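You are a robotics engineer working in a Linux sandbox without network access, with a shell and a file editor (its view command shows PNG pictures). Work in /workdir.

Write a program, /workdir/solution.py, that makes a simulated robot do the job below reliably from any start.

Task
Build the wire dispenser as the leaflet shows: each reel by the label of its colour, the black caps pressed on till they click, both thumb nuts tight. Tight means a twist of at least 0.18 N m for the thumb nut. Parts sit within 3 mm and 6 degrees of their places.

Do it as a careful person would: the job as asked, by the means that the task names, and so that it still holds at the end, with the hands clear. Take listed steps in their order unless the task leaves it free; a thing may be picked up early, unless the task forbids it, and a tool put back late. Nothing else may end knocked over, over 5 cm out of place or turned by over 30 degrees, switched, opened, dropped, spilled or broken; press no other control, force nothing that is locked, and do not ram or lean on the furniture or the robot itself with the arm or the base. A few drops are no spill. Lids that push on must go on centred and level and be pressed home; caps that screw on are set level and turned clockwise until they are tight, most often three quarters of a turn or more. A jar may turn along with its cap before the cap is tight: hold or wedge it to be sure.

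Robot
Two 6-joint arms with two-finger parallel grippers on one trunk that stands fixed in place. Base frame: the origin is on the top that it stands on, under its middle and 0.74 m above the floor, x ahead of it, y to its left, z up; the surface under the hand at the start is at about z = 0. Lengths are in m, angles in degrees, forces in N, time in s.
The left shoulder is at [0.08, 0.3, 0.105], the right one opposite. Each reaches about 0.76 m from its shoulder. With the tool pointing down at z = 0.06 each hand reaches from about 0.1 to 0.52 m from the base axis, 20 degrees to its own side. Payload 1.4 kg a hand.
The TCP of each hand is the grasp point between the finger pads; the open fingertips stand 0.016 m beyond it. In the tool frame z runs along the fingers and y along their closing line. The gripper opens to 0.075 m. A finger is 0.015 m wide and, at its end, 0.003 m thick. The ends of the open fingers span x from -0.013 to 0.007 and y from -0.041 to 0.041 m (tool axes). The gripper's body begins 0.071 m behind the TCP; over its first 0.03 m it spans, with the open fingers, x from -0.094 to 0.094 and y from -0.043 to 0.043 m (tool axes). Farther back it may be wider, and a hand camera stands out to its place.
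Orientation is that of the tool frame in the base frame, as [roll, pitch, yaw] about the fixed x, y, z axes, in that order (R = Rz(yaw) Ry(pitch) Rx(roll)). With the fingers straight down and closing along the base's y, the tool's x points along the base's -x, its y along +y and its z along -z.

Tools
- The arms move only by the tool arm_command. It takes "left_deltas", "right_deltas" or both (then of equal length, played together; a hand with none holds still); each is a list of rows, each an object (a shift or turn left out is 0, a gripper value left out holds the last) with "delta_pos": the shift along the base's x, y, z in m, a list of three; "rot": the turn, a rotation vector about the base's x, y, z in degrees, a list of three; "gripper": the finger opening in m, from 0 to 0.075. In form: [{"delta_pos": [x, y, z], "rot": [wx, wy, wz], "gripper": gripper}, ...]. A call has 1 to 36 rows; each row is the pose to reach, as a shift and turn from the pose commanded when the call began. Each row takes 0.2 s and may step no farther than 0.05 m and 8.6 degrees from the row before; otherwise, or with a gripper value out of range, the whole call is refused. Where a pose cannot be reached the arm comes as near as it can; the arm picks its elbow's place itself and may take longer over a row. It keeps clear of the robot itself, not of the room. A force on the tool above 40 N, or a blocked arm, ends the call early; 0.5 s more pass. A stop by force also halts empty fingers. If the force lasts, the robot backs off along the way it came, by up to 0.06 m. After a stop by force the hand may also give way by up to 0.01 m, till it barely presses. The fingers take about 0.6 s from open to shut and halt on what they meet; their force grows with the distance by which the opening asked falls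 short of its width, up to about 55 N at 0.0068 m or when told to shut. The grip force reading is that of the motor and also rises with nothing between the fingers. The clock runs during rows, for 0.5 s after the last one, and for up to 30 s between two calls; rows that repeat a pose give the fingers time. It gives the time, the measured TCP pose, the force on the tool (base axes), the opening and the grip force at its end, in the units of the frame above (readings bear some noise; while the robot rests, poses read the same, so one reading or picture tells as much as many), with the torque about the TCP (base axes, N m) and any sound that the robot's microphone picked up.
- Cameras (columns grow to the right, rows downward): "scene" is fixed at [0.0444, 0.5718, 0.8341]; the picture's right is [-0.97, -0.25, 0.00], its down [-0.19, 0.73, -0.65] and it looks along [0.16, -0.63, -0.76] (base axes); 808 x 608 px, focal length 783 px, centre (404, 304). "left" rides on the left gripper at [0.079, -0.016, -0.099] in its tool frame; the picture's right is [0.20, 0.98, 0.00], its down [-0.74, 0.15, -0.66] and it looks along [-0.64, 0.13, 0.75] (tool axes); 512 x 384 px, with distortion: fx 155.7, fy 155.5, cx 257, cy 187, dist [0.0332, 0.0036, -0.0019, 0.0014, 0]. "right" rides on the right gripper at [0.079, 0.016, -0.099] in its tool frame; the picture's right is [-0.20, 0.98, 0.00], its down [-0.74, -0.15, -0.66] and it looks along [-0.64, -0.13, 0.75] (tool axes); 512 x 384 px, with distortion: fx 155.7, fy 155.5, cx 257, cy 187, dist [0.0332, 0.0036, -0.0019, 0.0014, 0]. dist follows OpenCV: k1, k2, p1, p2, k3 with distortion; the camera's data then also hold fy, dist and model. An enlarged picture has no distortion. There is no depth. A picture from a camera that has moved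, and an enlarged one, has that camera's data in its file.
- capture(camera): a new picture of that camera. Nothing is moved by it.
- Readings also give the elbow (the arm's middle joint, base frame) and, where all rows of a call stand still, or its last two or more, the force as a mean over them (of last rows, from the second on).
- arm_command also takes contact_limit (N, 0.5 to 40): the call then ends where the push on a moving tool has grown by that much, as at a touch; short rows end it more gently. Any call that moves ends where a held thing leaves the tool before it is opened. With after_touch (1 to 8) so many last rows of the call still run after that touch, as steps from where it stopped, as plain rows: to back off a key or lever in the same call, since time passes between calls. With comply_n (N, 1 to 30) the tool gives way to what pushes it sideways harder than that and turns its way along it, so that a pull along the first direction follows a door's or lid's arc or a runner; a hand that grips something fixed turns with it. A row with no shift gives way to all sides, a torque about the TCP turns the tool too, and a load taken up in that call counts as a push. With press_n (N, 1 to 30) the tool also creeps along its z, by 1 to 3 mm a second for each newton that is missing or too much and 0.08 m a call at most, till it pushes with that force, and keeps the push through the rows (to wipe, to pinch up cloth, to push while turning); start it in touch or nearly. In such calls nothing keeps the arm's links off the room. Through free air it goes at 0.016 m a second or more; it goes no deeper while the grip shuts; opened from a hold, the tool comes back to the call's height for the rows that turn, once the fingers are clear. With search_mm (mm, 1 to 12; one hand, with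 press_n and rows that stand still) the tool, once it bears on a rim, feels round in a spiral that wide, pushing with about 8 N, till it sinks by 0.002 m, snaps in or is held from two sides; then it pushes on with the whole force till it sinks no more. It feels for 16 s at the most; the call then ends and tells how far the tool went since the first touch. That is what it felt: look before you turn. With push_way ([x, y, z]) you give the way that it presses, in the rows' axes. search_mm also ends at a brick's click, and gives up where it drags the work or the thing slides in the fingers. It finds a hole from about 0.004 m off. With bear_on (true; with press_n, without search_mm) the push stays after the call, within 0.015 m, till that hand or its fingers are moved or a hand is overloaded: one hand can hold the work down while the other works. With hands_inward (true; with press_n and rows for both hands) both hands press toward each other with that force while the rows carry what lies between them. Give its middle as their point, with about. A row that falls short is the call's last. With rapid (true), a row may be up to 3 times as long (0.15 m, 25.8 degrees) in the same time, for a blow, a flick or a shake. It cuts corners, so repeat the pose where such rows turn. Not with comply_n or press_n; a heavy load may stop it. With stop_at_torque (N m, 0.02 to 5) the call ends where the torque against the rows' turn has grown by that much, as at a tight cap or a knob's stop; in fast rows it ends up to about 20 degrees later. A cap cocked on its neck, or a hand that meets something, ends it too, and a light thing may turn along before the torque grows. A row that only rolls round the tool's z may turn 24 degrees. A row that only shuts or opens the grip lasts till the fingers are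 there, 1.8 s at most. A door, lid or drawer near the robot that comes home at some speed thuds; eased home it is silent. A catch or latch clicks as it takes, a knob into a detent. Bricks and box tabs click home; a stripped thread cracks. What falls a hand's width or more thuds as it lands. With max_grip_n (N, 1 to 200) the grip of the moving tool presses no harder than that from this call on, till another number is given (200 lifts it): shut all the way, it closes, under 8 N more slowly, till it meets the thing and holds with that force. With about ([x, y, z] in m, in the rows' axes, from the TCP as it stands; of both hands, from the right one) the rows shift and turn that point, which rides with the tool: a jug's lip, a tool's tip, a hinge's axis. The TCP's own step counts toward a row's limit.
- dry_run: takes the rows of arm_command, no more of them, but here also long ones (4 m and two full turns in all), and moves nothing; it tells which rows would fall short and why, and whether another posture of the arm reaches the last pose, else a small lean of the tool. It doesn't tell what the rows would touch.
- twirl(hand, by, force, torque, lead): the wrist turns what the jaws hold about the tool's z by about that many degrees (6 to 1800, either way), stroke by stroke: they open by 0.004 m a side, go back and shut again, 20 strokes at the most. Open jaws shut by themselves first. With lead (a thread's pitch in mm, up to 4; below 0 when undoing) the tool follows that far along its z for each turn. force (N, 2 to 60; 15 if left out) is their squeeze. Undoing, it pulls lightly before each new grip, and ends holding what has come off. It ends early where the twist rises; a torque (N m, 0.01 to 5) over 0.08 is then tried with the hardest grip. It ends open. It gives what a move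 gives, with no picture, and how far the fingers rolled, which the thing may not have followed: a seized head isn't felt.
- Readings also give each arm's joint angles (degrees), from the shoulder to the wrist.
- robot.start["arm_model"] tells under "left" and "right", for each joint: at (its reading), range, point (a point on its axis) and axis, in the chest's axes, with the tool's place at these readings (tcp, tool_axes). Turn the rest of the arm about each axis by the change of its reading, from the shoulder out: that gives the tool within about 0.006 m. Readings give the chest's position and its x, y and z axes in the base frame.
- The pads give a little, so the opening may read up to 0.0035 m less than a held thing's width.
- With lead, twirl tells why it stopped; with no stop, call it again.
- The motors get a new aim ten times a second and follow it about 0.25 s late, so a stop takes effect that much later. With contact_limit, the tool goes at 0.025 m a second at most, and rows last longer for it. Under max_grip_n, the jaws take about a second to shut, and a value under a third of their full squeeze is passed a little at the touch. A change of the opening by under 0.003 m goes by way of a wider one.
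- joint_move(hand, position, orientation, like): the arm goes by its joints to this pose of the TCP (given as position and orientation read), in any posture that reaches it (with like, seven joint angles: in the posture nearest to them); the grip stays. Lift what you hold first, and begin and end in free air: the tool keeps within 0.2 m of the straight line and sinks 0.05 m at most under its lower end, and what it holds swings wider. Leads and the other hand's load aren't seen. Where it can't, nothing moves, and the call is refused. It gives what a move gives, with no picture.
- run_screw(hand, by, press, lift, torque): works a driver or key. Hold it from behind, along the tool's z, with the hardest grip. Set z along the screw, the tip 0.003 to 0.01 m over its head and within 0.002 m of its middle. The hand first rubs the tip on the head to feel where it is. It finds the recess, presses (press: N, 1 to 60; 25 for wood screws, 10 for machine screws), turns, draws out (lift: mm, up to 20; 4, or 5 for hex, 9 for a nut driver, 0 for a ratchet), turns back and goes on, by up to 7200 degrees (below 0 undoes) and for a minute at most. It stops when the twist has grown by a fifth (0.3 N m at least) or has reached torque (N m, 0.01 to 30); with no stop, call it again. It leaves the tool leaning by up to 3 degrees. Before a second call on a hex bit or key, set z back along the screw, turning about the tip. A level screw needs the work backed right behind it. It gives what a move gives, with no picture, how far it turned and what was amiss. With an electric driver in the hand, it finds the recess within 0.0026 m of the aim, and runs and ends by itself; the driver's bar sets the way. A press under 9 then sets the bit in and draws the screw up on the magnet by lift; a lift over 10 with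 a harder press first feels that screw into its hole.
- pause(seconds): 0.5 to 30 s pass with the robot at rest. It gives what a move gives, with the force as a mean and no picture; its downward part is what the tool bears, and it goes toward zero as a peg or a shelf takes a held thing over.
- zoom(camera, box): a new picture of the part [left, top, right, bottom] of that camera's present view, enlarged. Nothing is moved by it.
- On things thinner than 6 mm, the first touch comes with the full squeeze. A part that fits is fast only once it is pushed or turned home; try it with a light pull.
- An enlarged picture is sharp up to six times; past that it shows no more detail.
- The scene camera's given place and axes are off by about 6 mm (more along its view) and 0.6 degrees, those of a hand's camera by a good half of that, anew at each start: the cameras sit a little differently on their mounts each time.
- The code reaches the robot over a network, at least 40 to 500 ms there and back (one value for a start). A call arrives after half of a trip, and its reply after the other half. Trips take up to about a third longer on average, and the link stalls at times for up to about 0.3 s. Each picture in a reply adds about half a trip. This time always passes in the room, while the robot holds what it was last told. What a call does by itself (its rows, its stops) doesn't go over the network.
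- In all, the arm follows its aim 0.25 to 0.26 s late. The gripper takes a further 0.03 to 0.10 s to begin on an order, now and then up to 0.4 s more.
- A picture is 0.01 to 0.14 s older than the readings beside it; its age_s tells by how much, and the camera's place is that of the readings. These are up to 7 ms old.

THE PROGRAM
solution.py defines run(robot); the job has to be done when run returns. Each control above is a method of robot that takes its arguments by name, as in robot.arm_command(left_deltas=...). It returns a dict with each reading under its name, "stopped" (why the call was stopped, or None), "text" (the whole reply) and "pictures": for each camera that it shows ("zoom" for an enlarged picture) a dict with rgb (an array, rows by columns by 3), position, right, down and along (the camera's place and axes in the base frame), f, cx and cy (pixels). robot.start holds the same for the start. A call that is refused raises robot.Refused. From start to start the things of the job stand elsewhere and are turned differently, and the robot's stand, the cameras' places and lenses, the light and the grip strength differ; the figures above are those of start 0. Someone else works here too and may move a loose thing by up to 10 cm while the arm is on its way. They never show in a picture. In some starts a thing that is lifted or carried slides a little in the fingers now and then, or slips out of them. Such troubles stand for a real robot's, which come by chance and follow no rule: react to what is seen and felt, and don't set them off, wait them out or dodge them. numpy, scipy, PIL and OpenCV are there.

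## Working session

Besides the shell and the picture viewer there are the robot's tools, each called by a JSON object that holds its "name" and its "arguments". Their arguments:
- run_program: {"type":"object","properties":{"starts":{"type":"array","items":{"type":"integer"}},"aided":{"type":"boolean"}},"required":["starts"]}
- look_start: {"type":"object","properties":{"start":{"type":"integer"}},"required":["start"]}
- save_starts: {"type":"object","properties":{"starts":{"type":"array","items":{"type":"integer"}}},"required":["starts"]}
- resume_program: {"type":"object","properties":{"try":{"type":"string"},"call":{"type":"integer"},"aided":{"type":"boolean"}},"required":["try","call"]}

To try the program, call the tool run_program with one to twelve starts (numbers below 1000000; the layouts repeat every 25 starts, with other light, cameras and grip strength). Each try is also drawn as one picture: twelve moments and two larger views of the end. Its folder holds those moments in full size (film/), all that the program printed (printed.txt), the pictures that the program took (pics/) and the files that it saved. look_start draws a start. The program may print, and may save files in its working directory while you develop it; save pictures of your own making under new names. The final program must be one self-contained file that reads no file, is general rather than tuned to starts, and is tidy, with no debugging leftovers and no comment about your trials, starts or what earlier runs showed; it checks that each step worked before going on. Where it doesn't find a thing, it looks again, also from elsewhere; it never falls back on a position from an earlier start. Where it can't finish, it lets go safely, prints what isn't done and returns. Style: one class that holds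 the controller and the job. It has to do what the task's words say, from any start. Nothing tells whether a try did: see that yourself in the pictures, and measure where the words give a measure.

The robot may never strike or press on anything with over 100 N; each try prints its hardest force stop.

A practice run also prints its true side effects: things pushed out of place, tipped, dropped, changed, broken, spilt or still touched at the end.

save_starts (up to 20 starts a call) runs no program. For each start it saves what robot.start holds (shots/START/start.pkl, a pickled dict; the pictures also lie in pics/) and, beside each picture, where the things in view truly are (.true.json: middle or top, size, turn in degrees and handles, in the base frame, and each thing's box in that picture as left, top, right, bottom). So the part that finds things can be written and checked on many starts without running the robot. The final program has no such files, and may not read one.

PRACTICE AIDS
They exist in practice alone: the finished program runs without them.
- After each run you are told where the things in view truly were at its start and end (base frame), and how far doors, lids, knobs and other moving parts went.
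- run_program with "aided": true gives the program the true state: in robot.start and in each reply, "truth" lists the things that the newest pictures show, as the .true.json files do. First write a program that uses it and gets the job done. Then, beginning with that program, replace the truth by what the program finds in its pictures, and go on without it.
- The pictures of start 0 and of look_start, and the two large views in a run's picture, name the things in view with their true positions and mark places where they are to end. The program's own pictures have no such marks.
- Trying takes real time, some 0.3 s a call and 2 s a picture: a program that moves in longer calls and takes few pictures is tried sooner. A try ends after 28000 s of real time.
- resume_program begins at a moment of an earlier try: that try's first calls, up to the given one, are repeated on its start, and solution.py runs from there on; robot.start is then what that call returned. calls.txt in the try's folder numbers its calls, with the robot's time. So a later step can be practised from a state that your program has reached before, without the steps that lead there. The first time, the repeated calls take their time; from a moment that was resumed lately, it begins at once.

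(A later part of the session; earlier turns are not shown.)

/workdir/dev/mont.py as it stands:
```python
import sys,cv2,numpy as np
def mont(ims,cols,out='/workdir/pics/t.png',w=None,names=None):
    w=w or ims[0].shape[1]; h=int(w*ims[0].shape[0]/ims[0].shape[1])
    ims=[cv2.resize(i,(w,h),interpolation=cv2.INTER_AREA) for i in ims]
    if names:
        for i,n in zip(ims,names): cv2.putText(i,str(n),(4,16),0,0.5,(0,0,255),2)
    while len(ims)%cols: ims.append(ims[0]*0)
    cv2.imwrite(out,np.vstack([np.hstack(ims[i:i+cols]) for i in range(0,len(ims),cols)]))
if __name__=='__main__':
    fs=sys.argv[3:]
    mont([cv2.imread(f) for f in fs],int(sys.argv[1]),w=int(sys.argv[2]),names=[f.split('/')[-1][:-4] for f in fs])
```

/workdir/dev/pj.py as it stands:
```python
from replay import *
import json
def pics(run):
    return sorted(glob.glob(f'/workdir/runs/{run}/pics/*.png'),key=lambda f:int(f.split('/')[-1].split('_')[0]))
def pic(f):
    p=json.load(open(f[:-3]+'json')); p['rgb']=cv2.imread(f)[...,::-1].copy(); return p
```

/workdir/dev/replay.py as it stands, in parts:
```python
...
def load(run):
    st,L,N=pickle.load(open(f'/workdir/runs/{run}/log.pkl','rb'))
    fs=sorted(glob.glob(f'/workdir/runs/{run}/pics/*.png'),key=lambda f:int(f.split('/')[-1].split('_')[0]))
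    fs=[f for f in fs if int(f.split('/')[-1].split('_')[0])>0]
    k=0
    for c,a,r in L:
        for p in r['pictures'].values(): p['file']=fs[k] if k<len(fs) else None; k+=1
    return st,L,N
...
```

View /workdir/runs/030_start407/film.png

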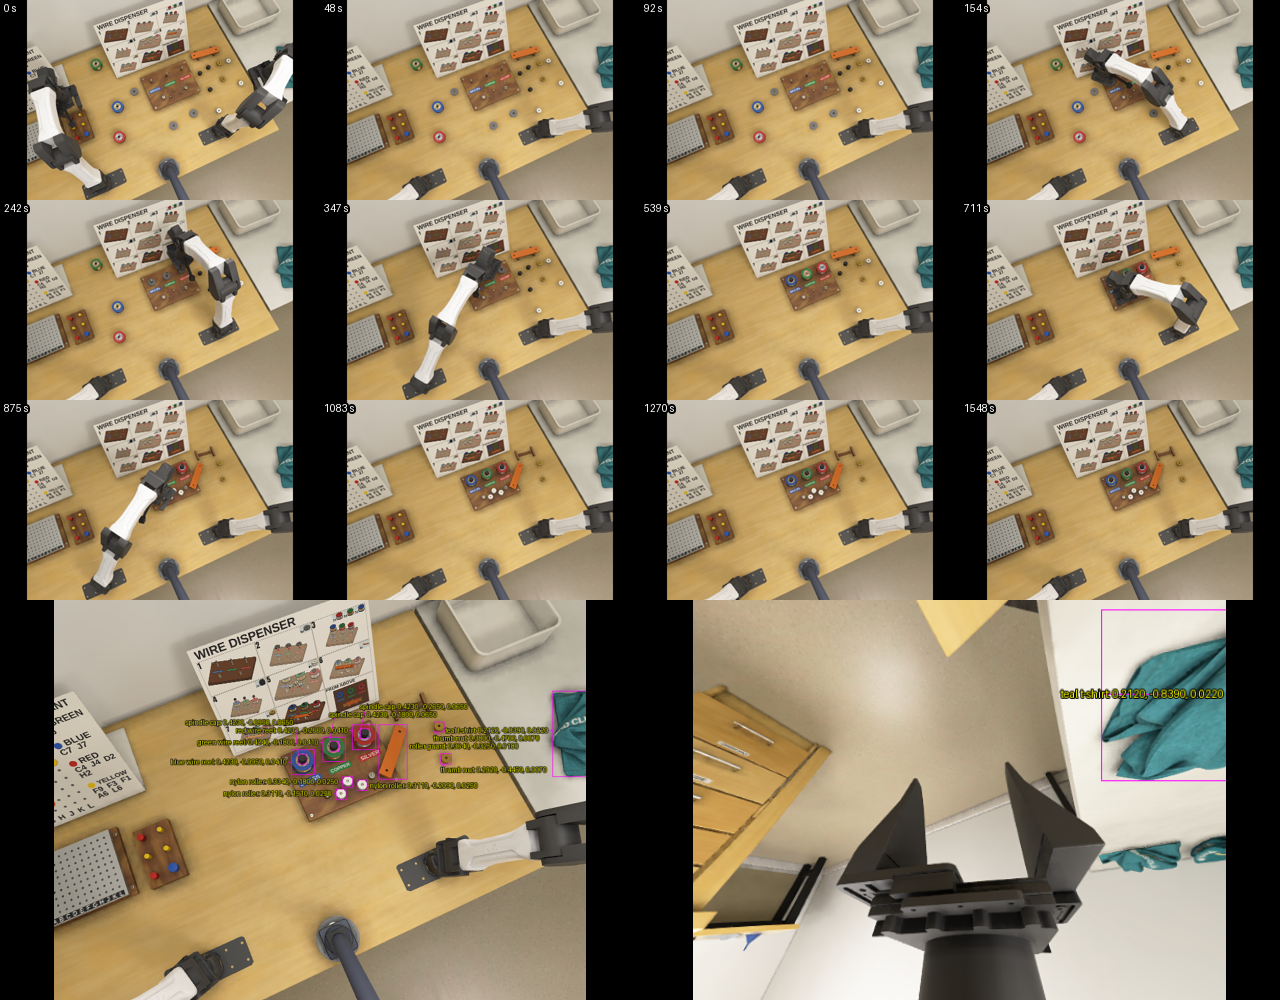

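```bash
cd /workdir/dev; head -12 replay.py; python3 - <<'E'
from pj import *
from mont import mont
P=pics('030_start407'); g=np.array([.364,-.325,.018]); sel=[]
for f in P:
    p=json.load(open(f[:-3]+'json'))
    if int(f.split('/')[-1].split('_')[0])<230: continue
    d=g-np.array(p['position']); c=d@np.array(p['along'])/np.linalg.norm(d)
    if c>np.cos(np.radians(9)): sel.append(f); print(f.split('/')[-1],np.round(p['position'],2),round(p['f']))
mont([cv2.resize(cv2.imread(f),(512,384)) for f in sel[:16]],4,w=400,names=[f.split('/')[-1][:3] for f in sel[:16]])
E
grep -h "loose guard" ../runs/02[1789]_*/printed.txt | awk '{print $4}' | sort -n | uniq -c | tr '\n' ';'
```

```text
import pickle,sys,glob,cv2,numpy as np
sys.path.insert(0,'/workdir')
np.set_printoptions(suppress=True,linewidth=200)
def load(run):
    st,L,N=pickle.load(open(f'/workdir/runs/{run}/log.pkl','rb'))
    fs=sorted(glob.glob(f'/workdir/runs/{run}/pics/*.png'),key=lambda f:int(f.split('/')[-1].split('_')[0]))
    fs=[f for f in fs if int(f.split('/')[-1].split('_')[0])>0]
    k=0
    for c,a,r in L:
        for p in r['pictures'].values(): p['file']=fs[k] if k<len(fs) else None; k+=1
    return st,L,N
def rgb(p):
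      1 0.56;      1 0.66;      1 0.73;      3 0.75;      1 0.76;      2 0.79;      2 0.81;      1 0.82;      1 0.83;      1 0.84;      4 0.86;      2 0.87;      4 0.88;      4 0.89;      5 0.9;      8 0.91;      7 0.92;      5 0.93;      3 0.94;      4 0.95;      9 0.96;      2 0.97;      7 0.98;      2 0.99;      1 1.0;Traceback (most recent call last):
  File "<stdin>", line 9, in <module>
  File "/workdir/dev/mont.py", line 3, in mont
    w=w or ims[0].shape[1]; h=int(w*ims[0].shape[0]/ims[0].shape[1])
                                    ~~~^^^
IndexError: list index out of range
```

View /workdir/pics/t.png

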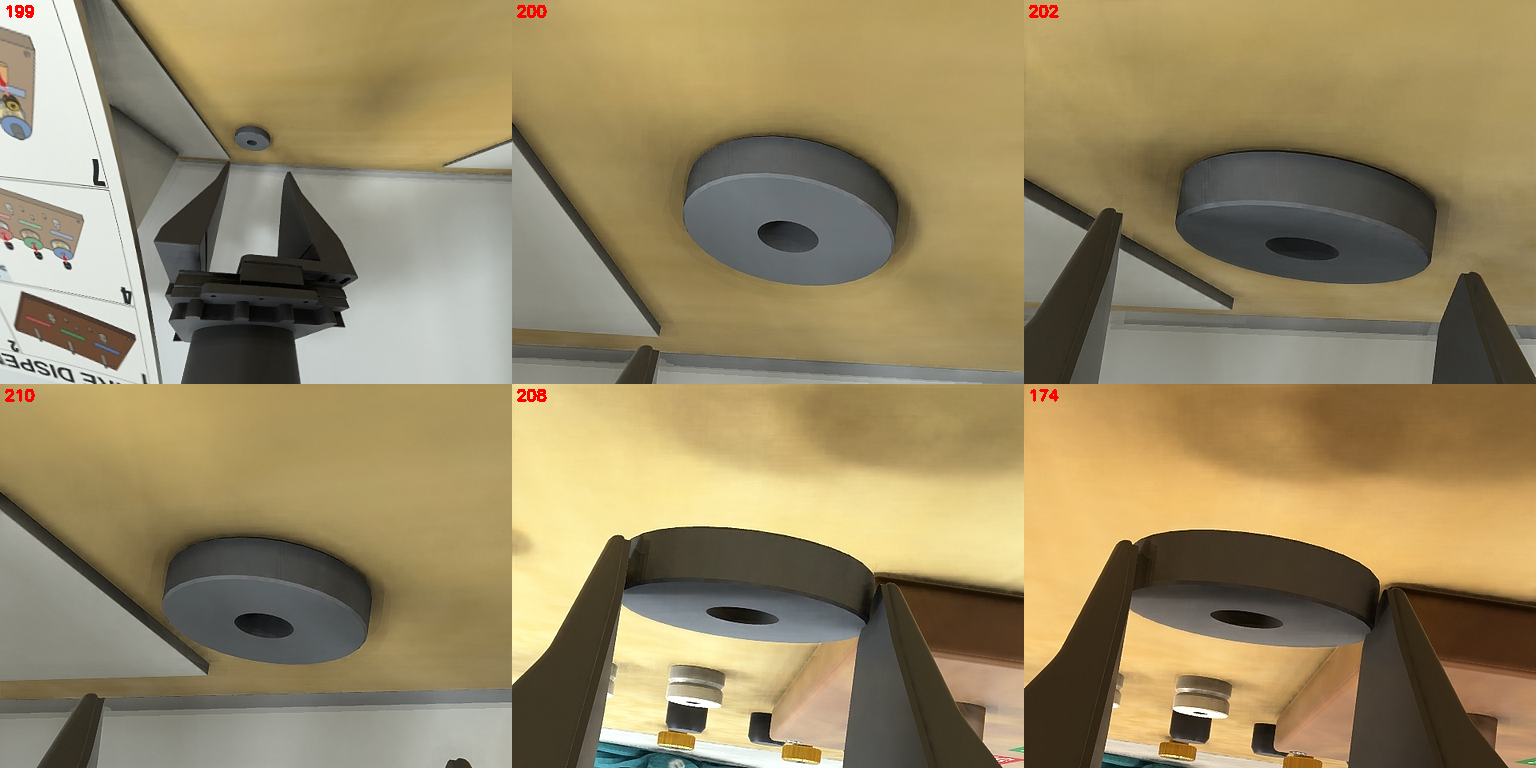

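```bash
cd /workdir/dev; python3 - <<'E'
from pj import *
from mont import mont
P=pics('030_start407'); g=np.array([.364,-.325,.018]); sel=[]
print(json.load(open(P[300][:-3]+'json')))
for f in P:
    p=json.load(open(f[:-3]+'json'))
    if int(f.split('/')[-1].split('_')[0])<230: continue
    d=g-np.array(p['position']); z=d@np.array(p['along'])
    u=d@np.array(p['right'])/z*p['f']+p['cx']; v=d@np.array(p['down'])/z*p['f']+p['cy']
    h,w=cv2.imread(f).shape[:2]
    if z>0 and abs(u/w-.5)<.3 and abs(v/h-.5)<.3: sel.append(f); print(f.split('/')[-1],np.round(p['position'],2),round(p['f']),end='; ')
mont([cv2.resize(cv2.imread(f),(512,384)) for f in sel[:16]],4,w=400,names=[f.split('/')[-1][:3] for f in sel[:16]])
E
```

```text
{'position': [0.2466, -0.2021, 0.1501], 'right': [-0.2278, 0.9735, -0.0209], 'down': [0.6828, 0.1751, 0.7093], 'along': [0.6942, 0.1474, -0.7046], 'f': 929.1, 'cx': 262.0, 'cy': 280.8, 'age_s': 0.034}
284_left.png [ 0.32 -0.09  0.13] 156; 290_left.png [ 0.33 -0.09  0.13] 156; 296_left.png [ 0.32 -0.09  0.13] 156; 303_left.png [ 0.33 -0.09  0.12] 156; 309_left.png [ 0.33 -0.09  0.13] 156; 314_left.png [ 0.33 -0.09  0.08] 156; 318_left.png [ 0.33 -0.1   0.12] 156; 346_right.png [ 0.32 -0.26  0.13] 156; 351_right.png [ 0.31 -0.27  0.1 ] 156; 359_right.png [ 0.19 -0.32  0.15] 156; 398_right.png [ 0.3  -0.36  0.15] 156; 420_zoom.png [0.07 0.02 1.06] 1330; 427_zoom.png [0.07 0.02 1.06] 1441; 430_zoom.png [0.07 0.02 1.06] 1391; 433_zoom.png [0.07 0.02 1.06] 1341; 499_right.png [ 0.28 -0.32  0.15] 156; 510_right.png [ 0.34 -0.23  0.19] 156; 516_right.png [ 0.34 -0.23  0.18] 156; 520_right.png [ 0.34 -0.23  0.17] 156; 525_right.png [ 0.34 -0.23  0.19] 156; 540_right.png [ 0.25 -0.2   0.16] 156; 546_right.png [ 0.25 -0.2   0.15] 156; 552_right.png [ 0.25 -0.2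   0.15] 156; 561_right.png [ 0.25 -0.2   0.15] 156; 604_right.png [ 0.28 -0.26  0.18] 156; 611_right.png [ 0.28 -0.26  0.18] 156; 615_right.png [ 0.28 -0.26  0.16] 156; 619_right.png [ 0.28 -0.26  0.18] 156; 645_zoom.png [0.07 0.02 1.06] 1330; 652_zoom.png [0.07 0.02 1.06] 1441; 653_zoom.png [0.07 0.02 1.06] 1391; 654_zoom.png [0.07 0.02 1.06] 3898; 655_zoom.png [0.07 0.02 1.06] 3859; 656_zoom.png [0.07 0.02 1.06] 1341; 675_zoom.png [0.07 0.02 1.06] 1330; 682_zoom.png [0.07 0.02 1.06] 1441; 683_zoom.png [0.07 0.02 1.06] 1391; 684_zoom.png [0.07 0.02 1.06] 3898; 685_zoom.png [0.07 0.02 1.06] 3859; 686_zoom.png [0.07 0.02 1.06] 1341; 707_zoom.png [ 0.24 -0.22  0.22] 171; 708_zoom.png [ 0.24 -0.22  0.22] 579; 710_zoom.png [ 0.26 -0.07  0.2 ] 171; 720_zoom.png [0.35 0.05 0.21] 175; 722_zoom.png [ 0.16 -0.1   0.21] 181; 723_zoom.png [ 0.16 -0.1   0.21] 777; 745_zoom.png [ 0.21 -0.08  0.24] 199; 746_zoom.png [ 0.21 -0.08  0.24] 228; 786_zoom.png [ 0.14 -0.15  0.25] 565; 806_zoom.png [ 0.27 -0.15  0.24] 190; 807_zoom.png [ 0.27 -0.15  0.24] 180; 829_zoom.png [0.07 0.02 1.06] 1330; 836_zoom.png [0.07 0.02 1.06] 1441; 837_zoom.png [0.07 0.02 1.06] 1391; 839_zoom.png [0.07 0.02 1.06] 3898; 840_zoom.png [0.07 0.02 1.06] 3859; 841_zoom.png [0.07 0.02 1.06] 1341; 861_zoom.png [ 0.24 -0.22  0.22] 171; 863_zoom.png [ 0.26 -0.07  0.2 ] 171; 871_zoom.png [0.35 0.05 0.21] 175; 873_zoom.png [ 0.16 -0.1   0.21] 181; 895_zoom.png [ 0.2  -0.08  0.24] 199; 896_zoom.png [ 0.2  -0.08  0.24] 231; 951_zoom.png [ 0.27 -0.15  0.24] 190; 952_zoom.png [ 0.27 -0.15  0.24] 181; 
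```

View /workdir/pics/t.png

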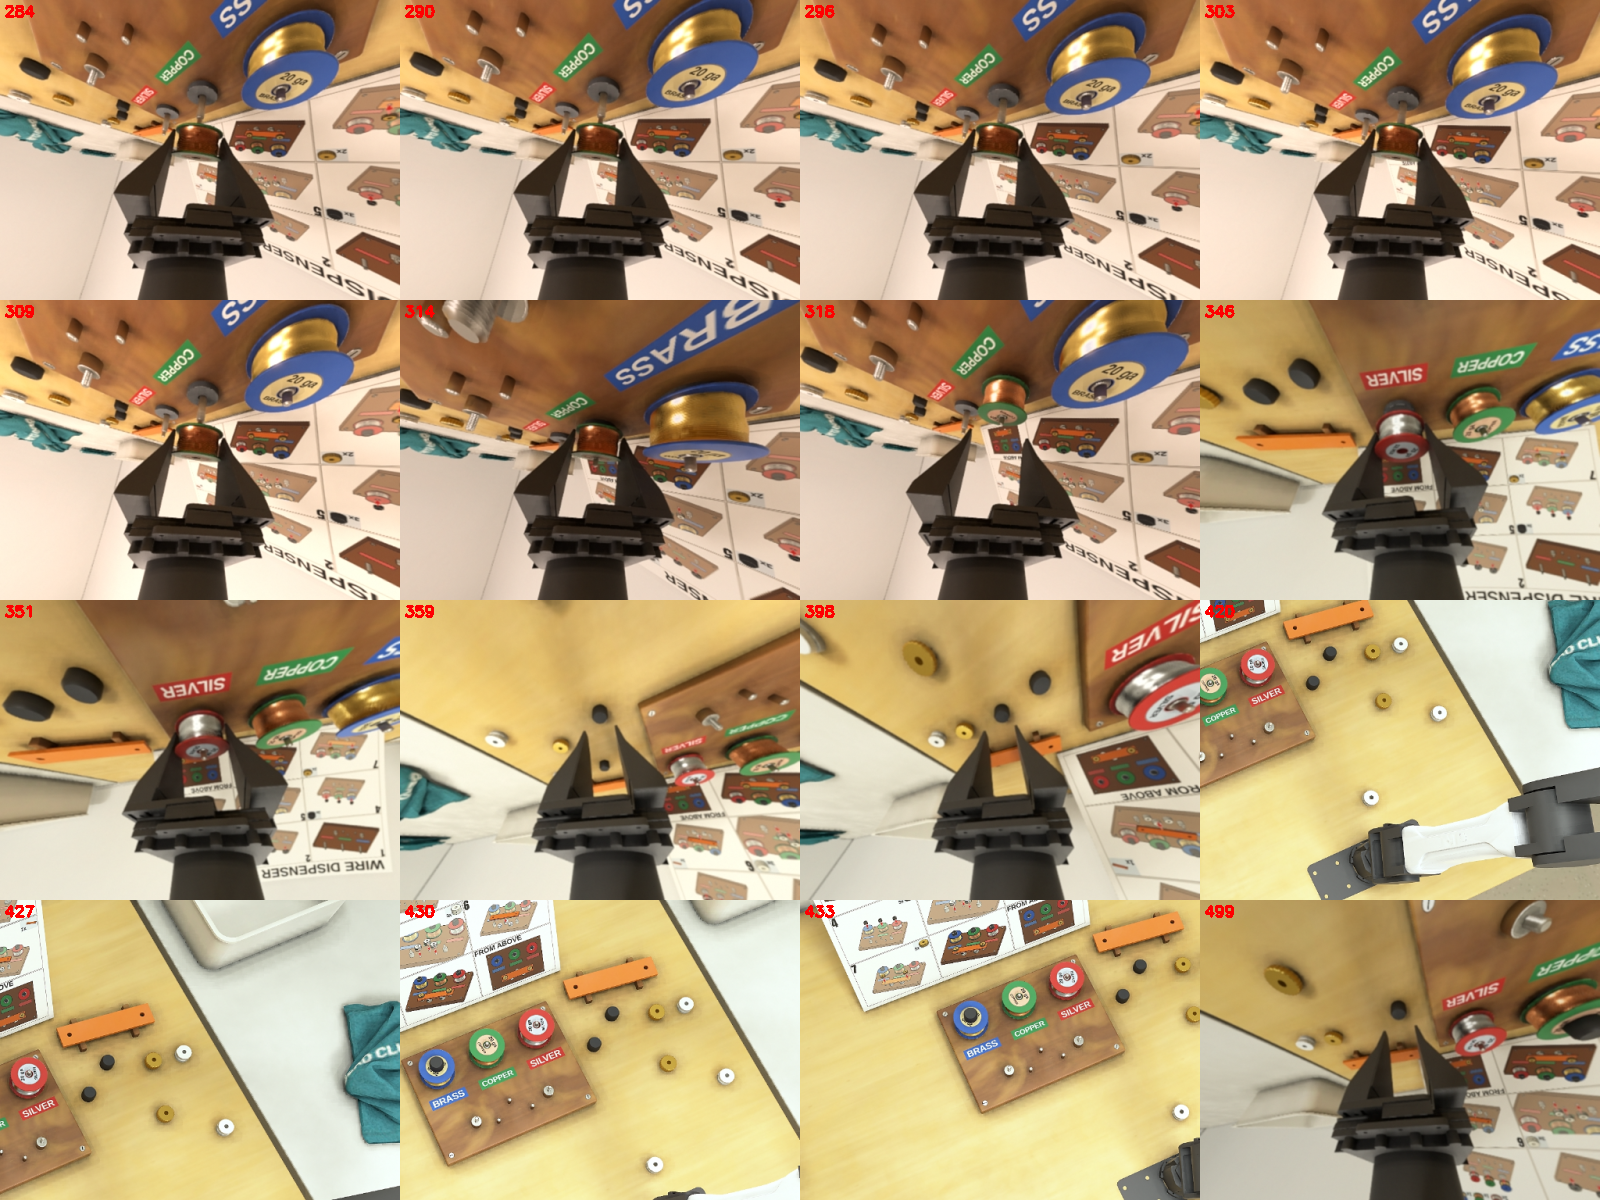

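```bash
cd /workdir; cmp solution.py dev/sol030.py && echo same; wc solution.py src/*.py; ls runs | tail -15
```

```text
same
  1682  10977  92691 solution.py
   221   1364   9537 src/a_geometry.py
   222   1512  11896 src/b_vision.py
   280   2007  16028 src/c_parts.py
   326   2071  19480 src/d_robot.py
   652   4238  38356 src/e_job.py
  3383  22169 187988 total
029_start108
029_start110
029_start90009
030_start400
030_start401
030_start402
030_start403
030_start404
030_start405
030_start406
030_start407
030_start408
030_start409
030_start410
030_start411
```

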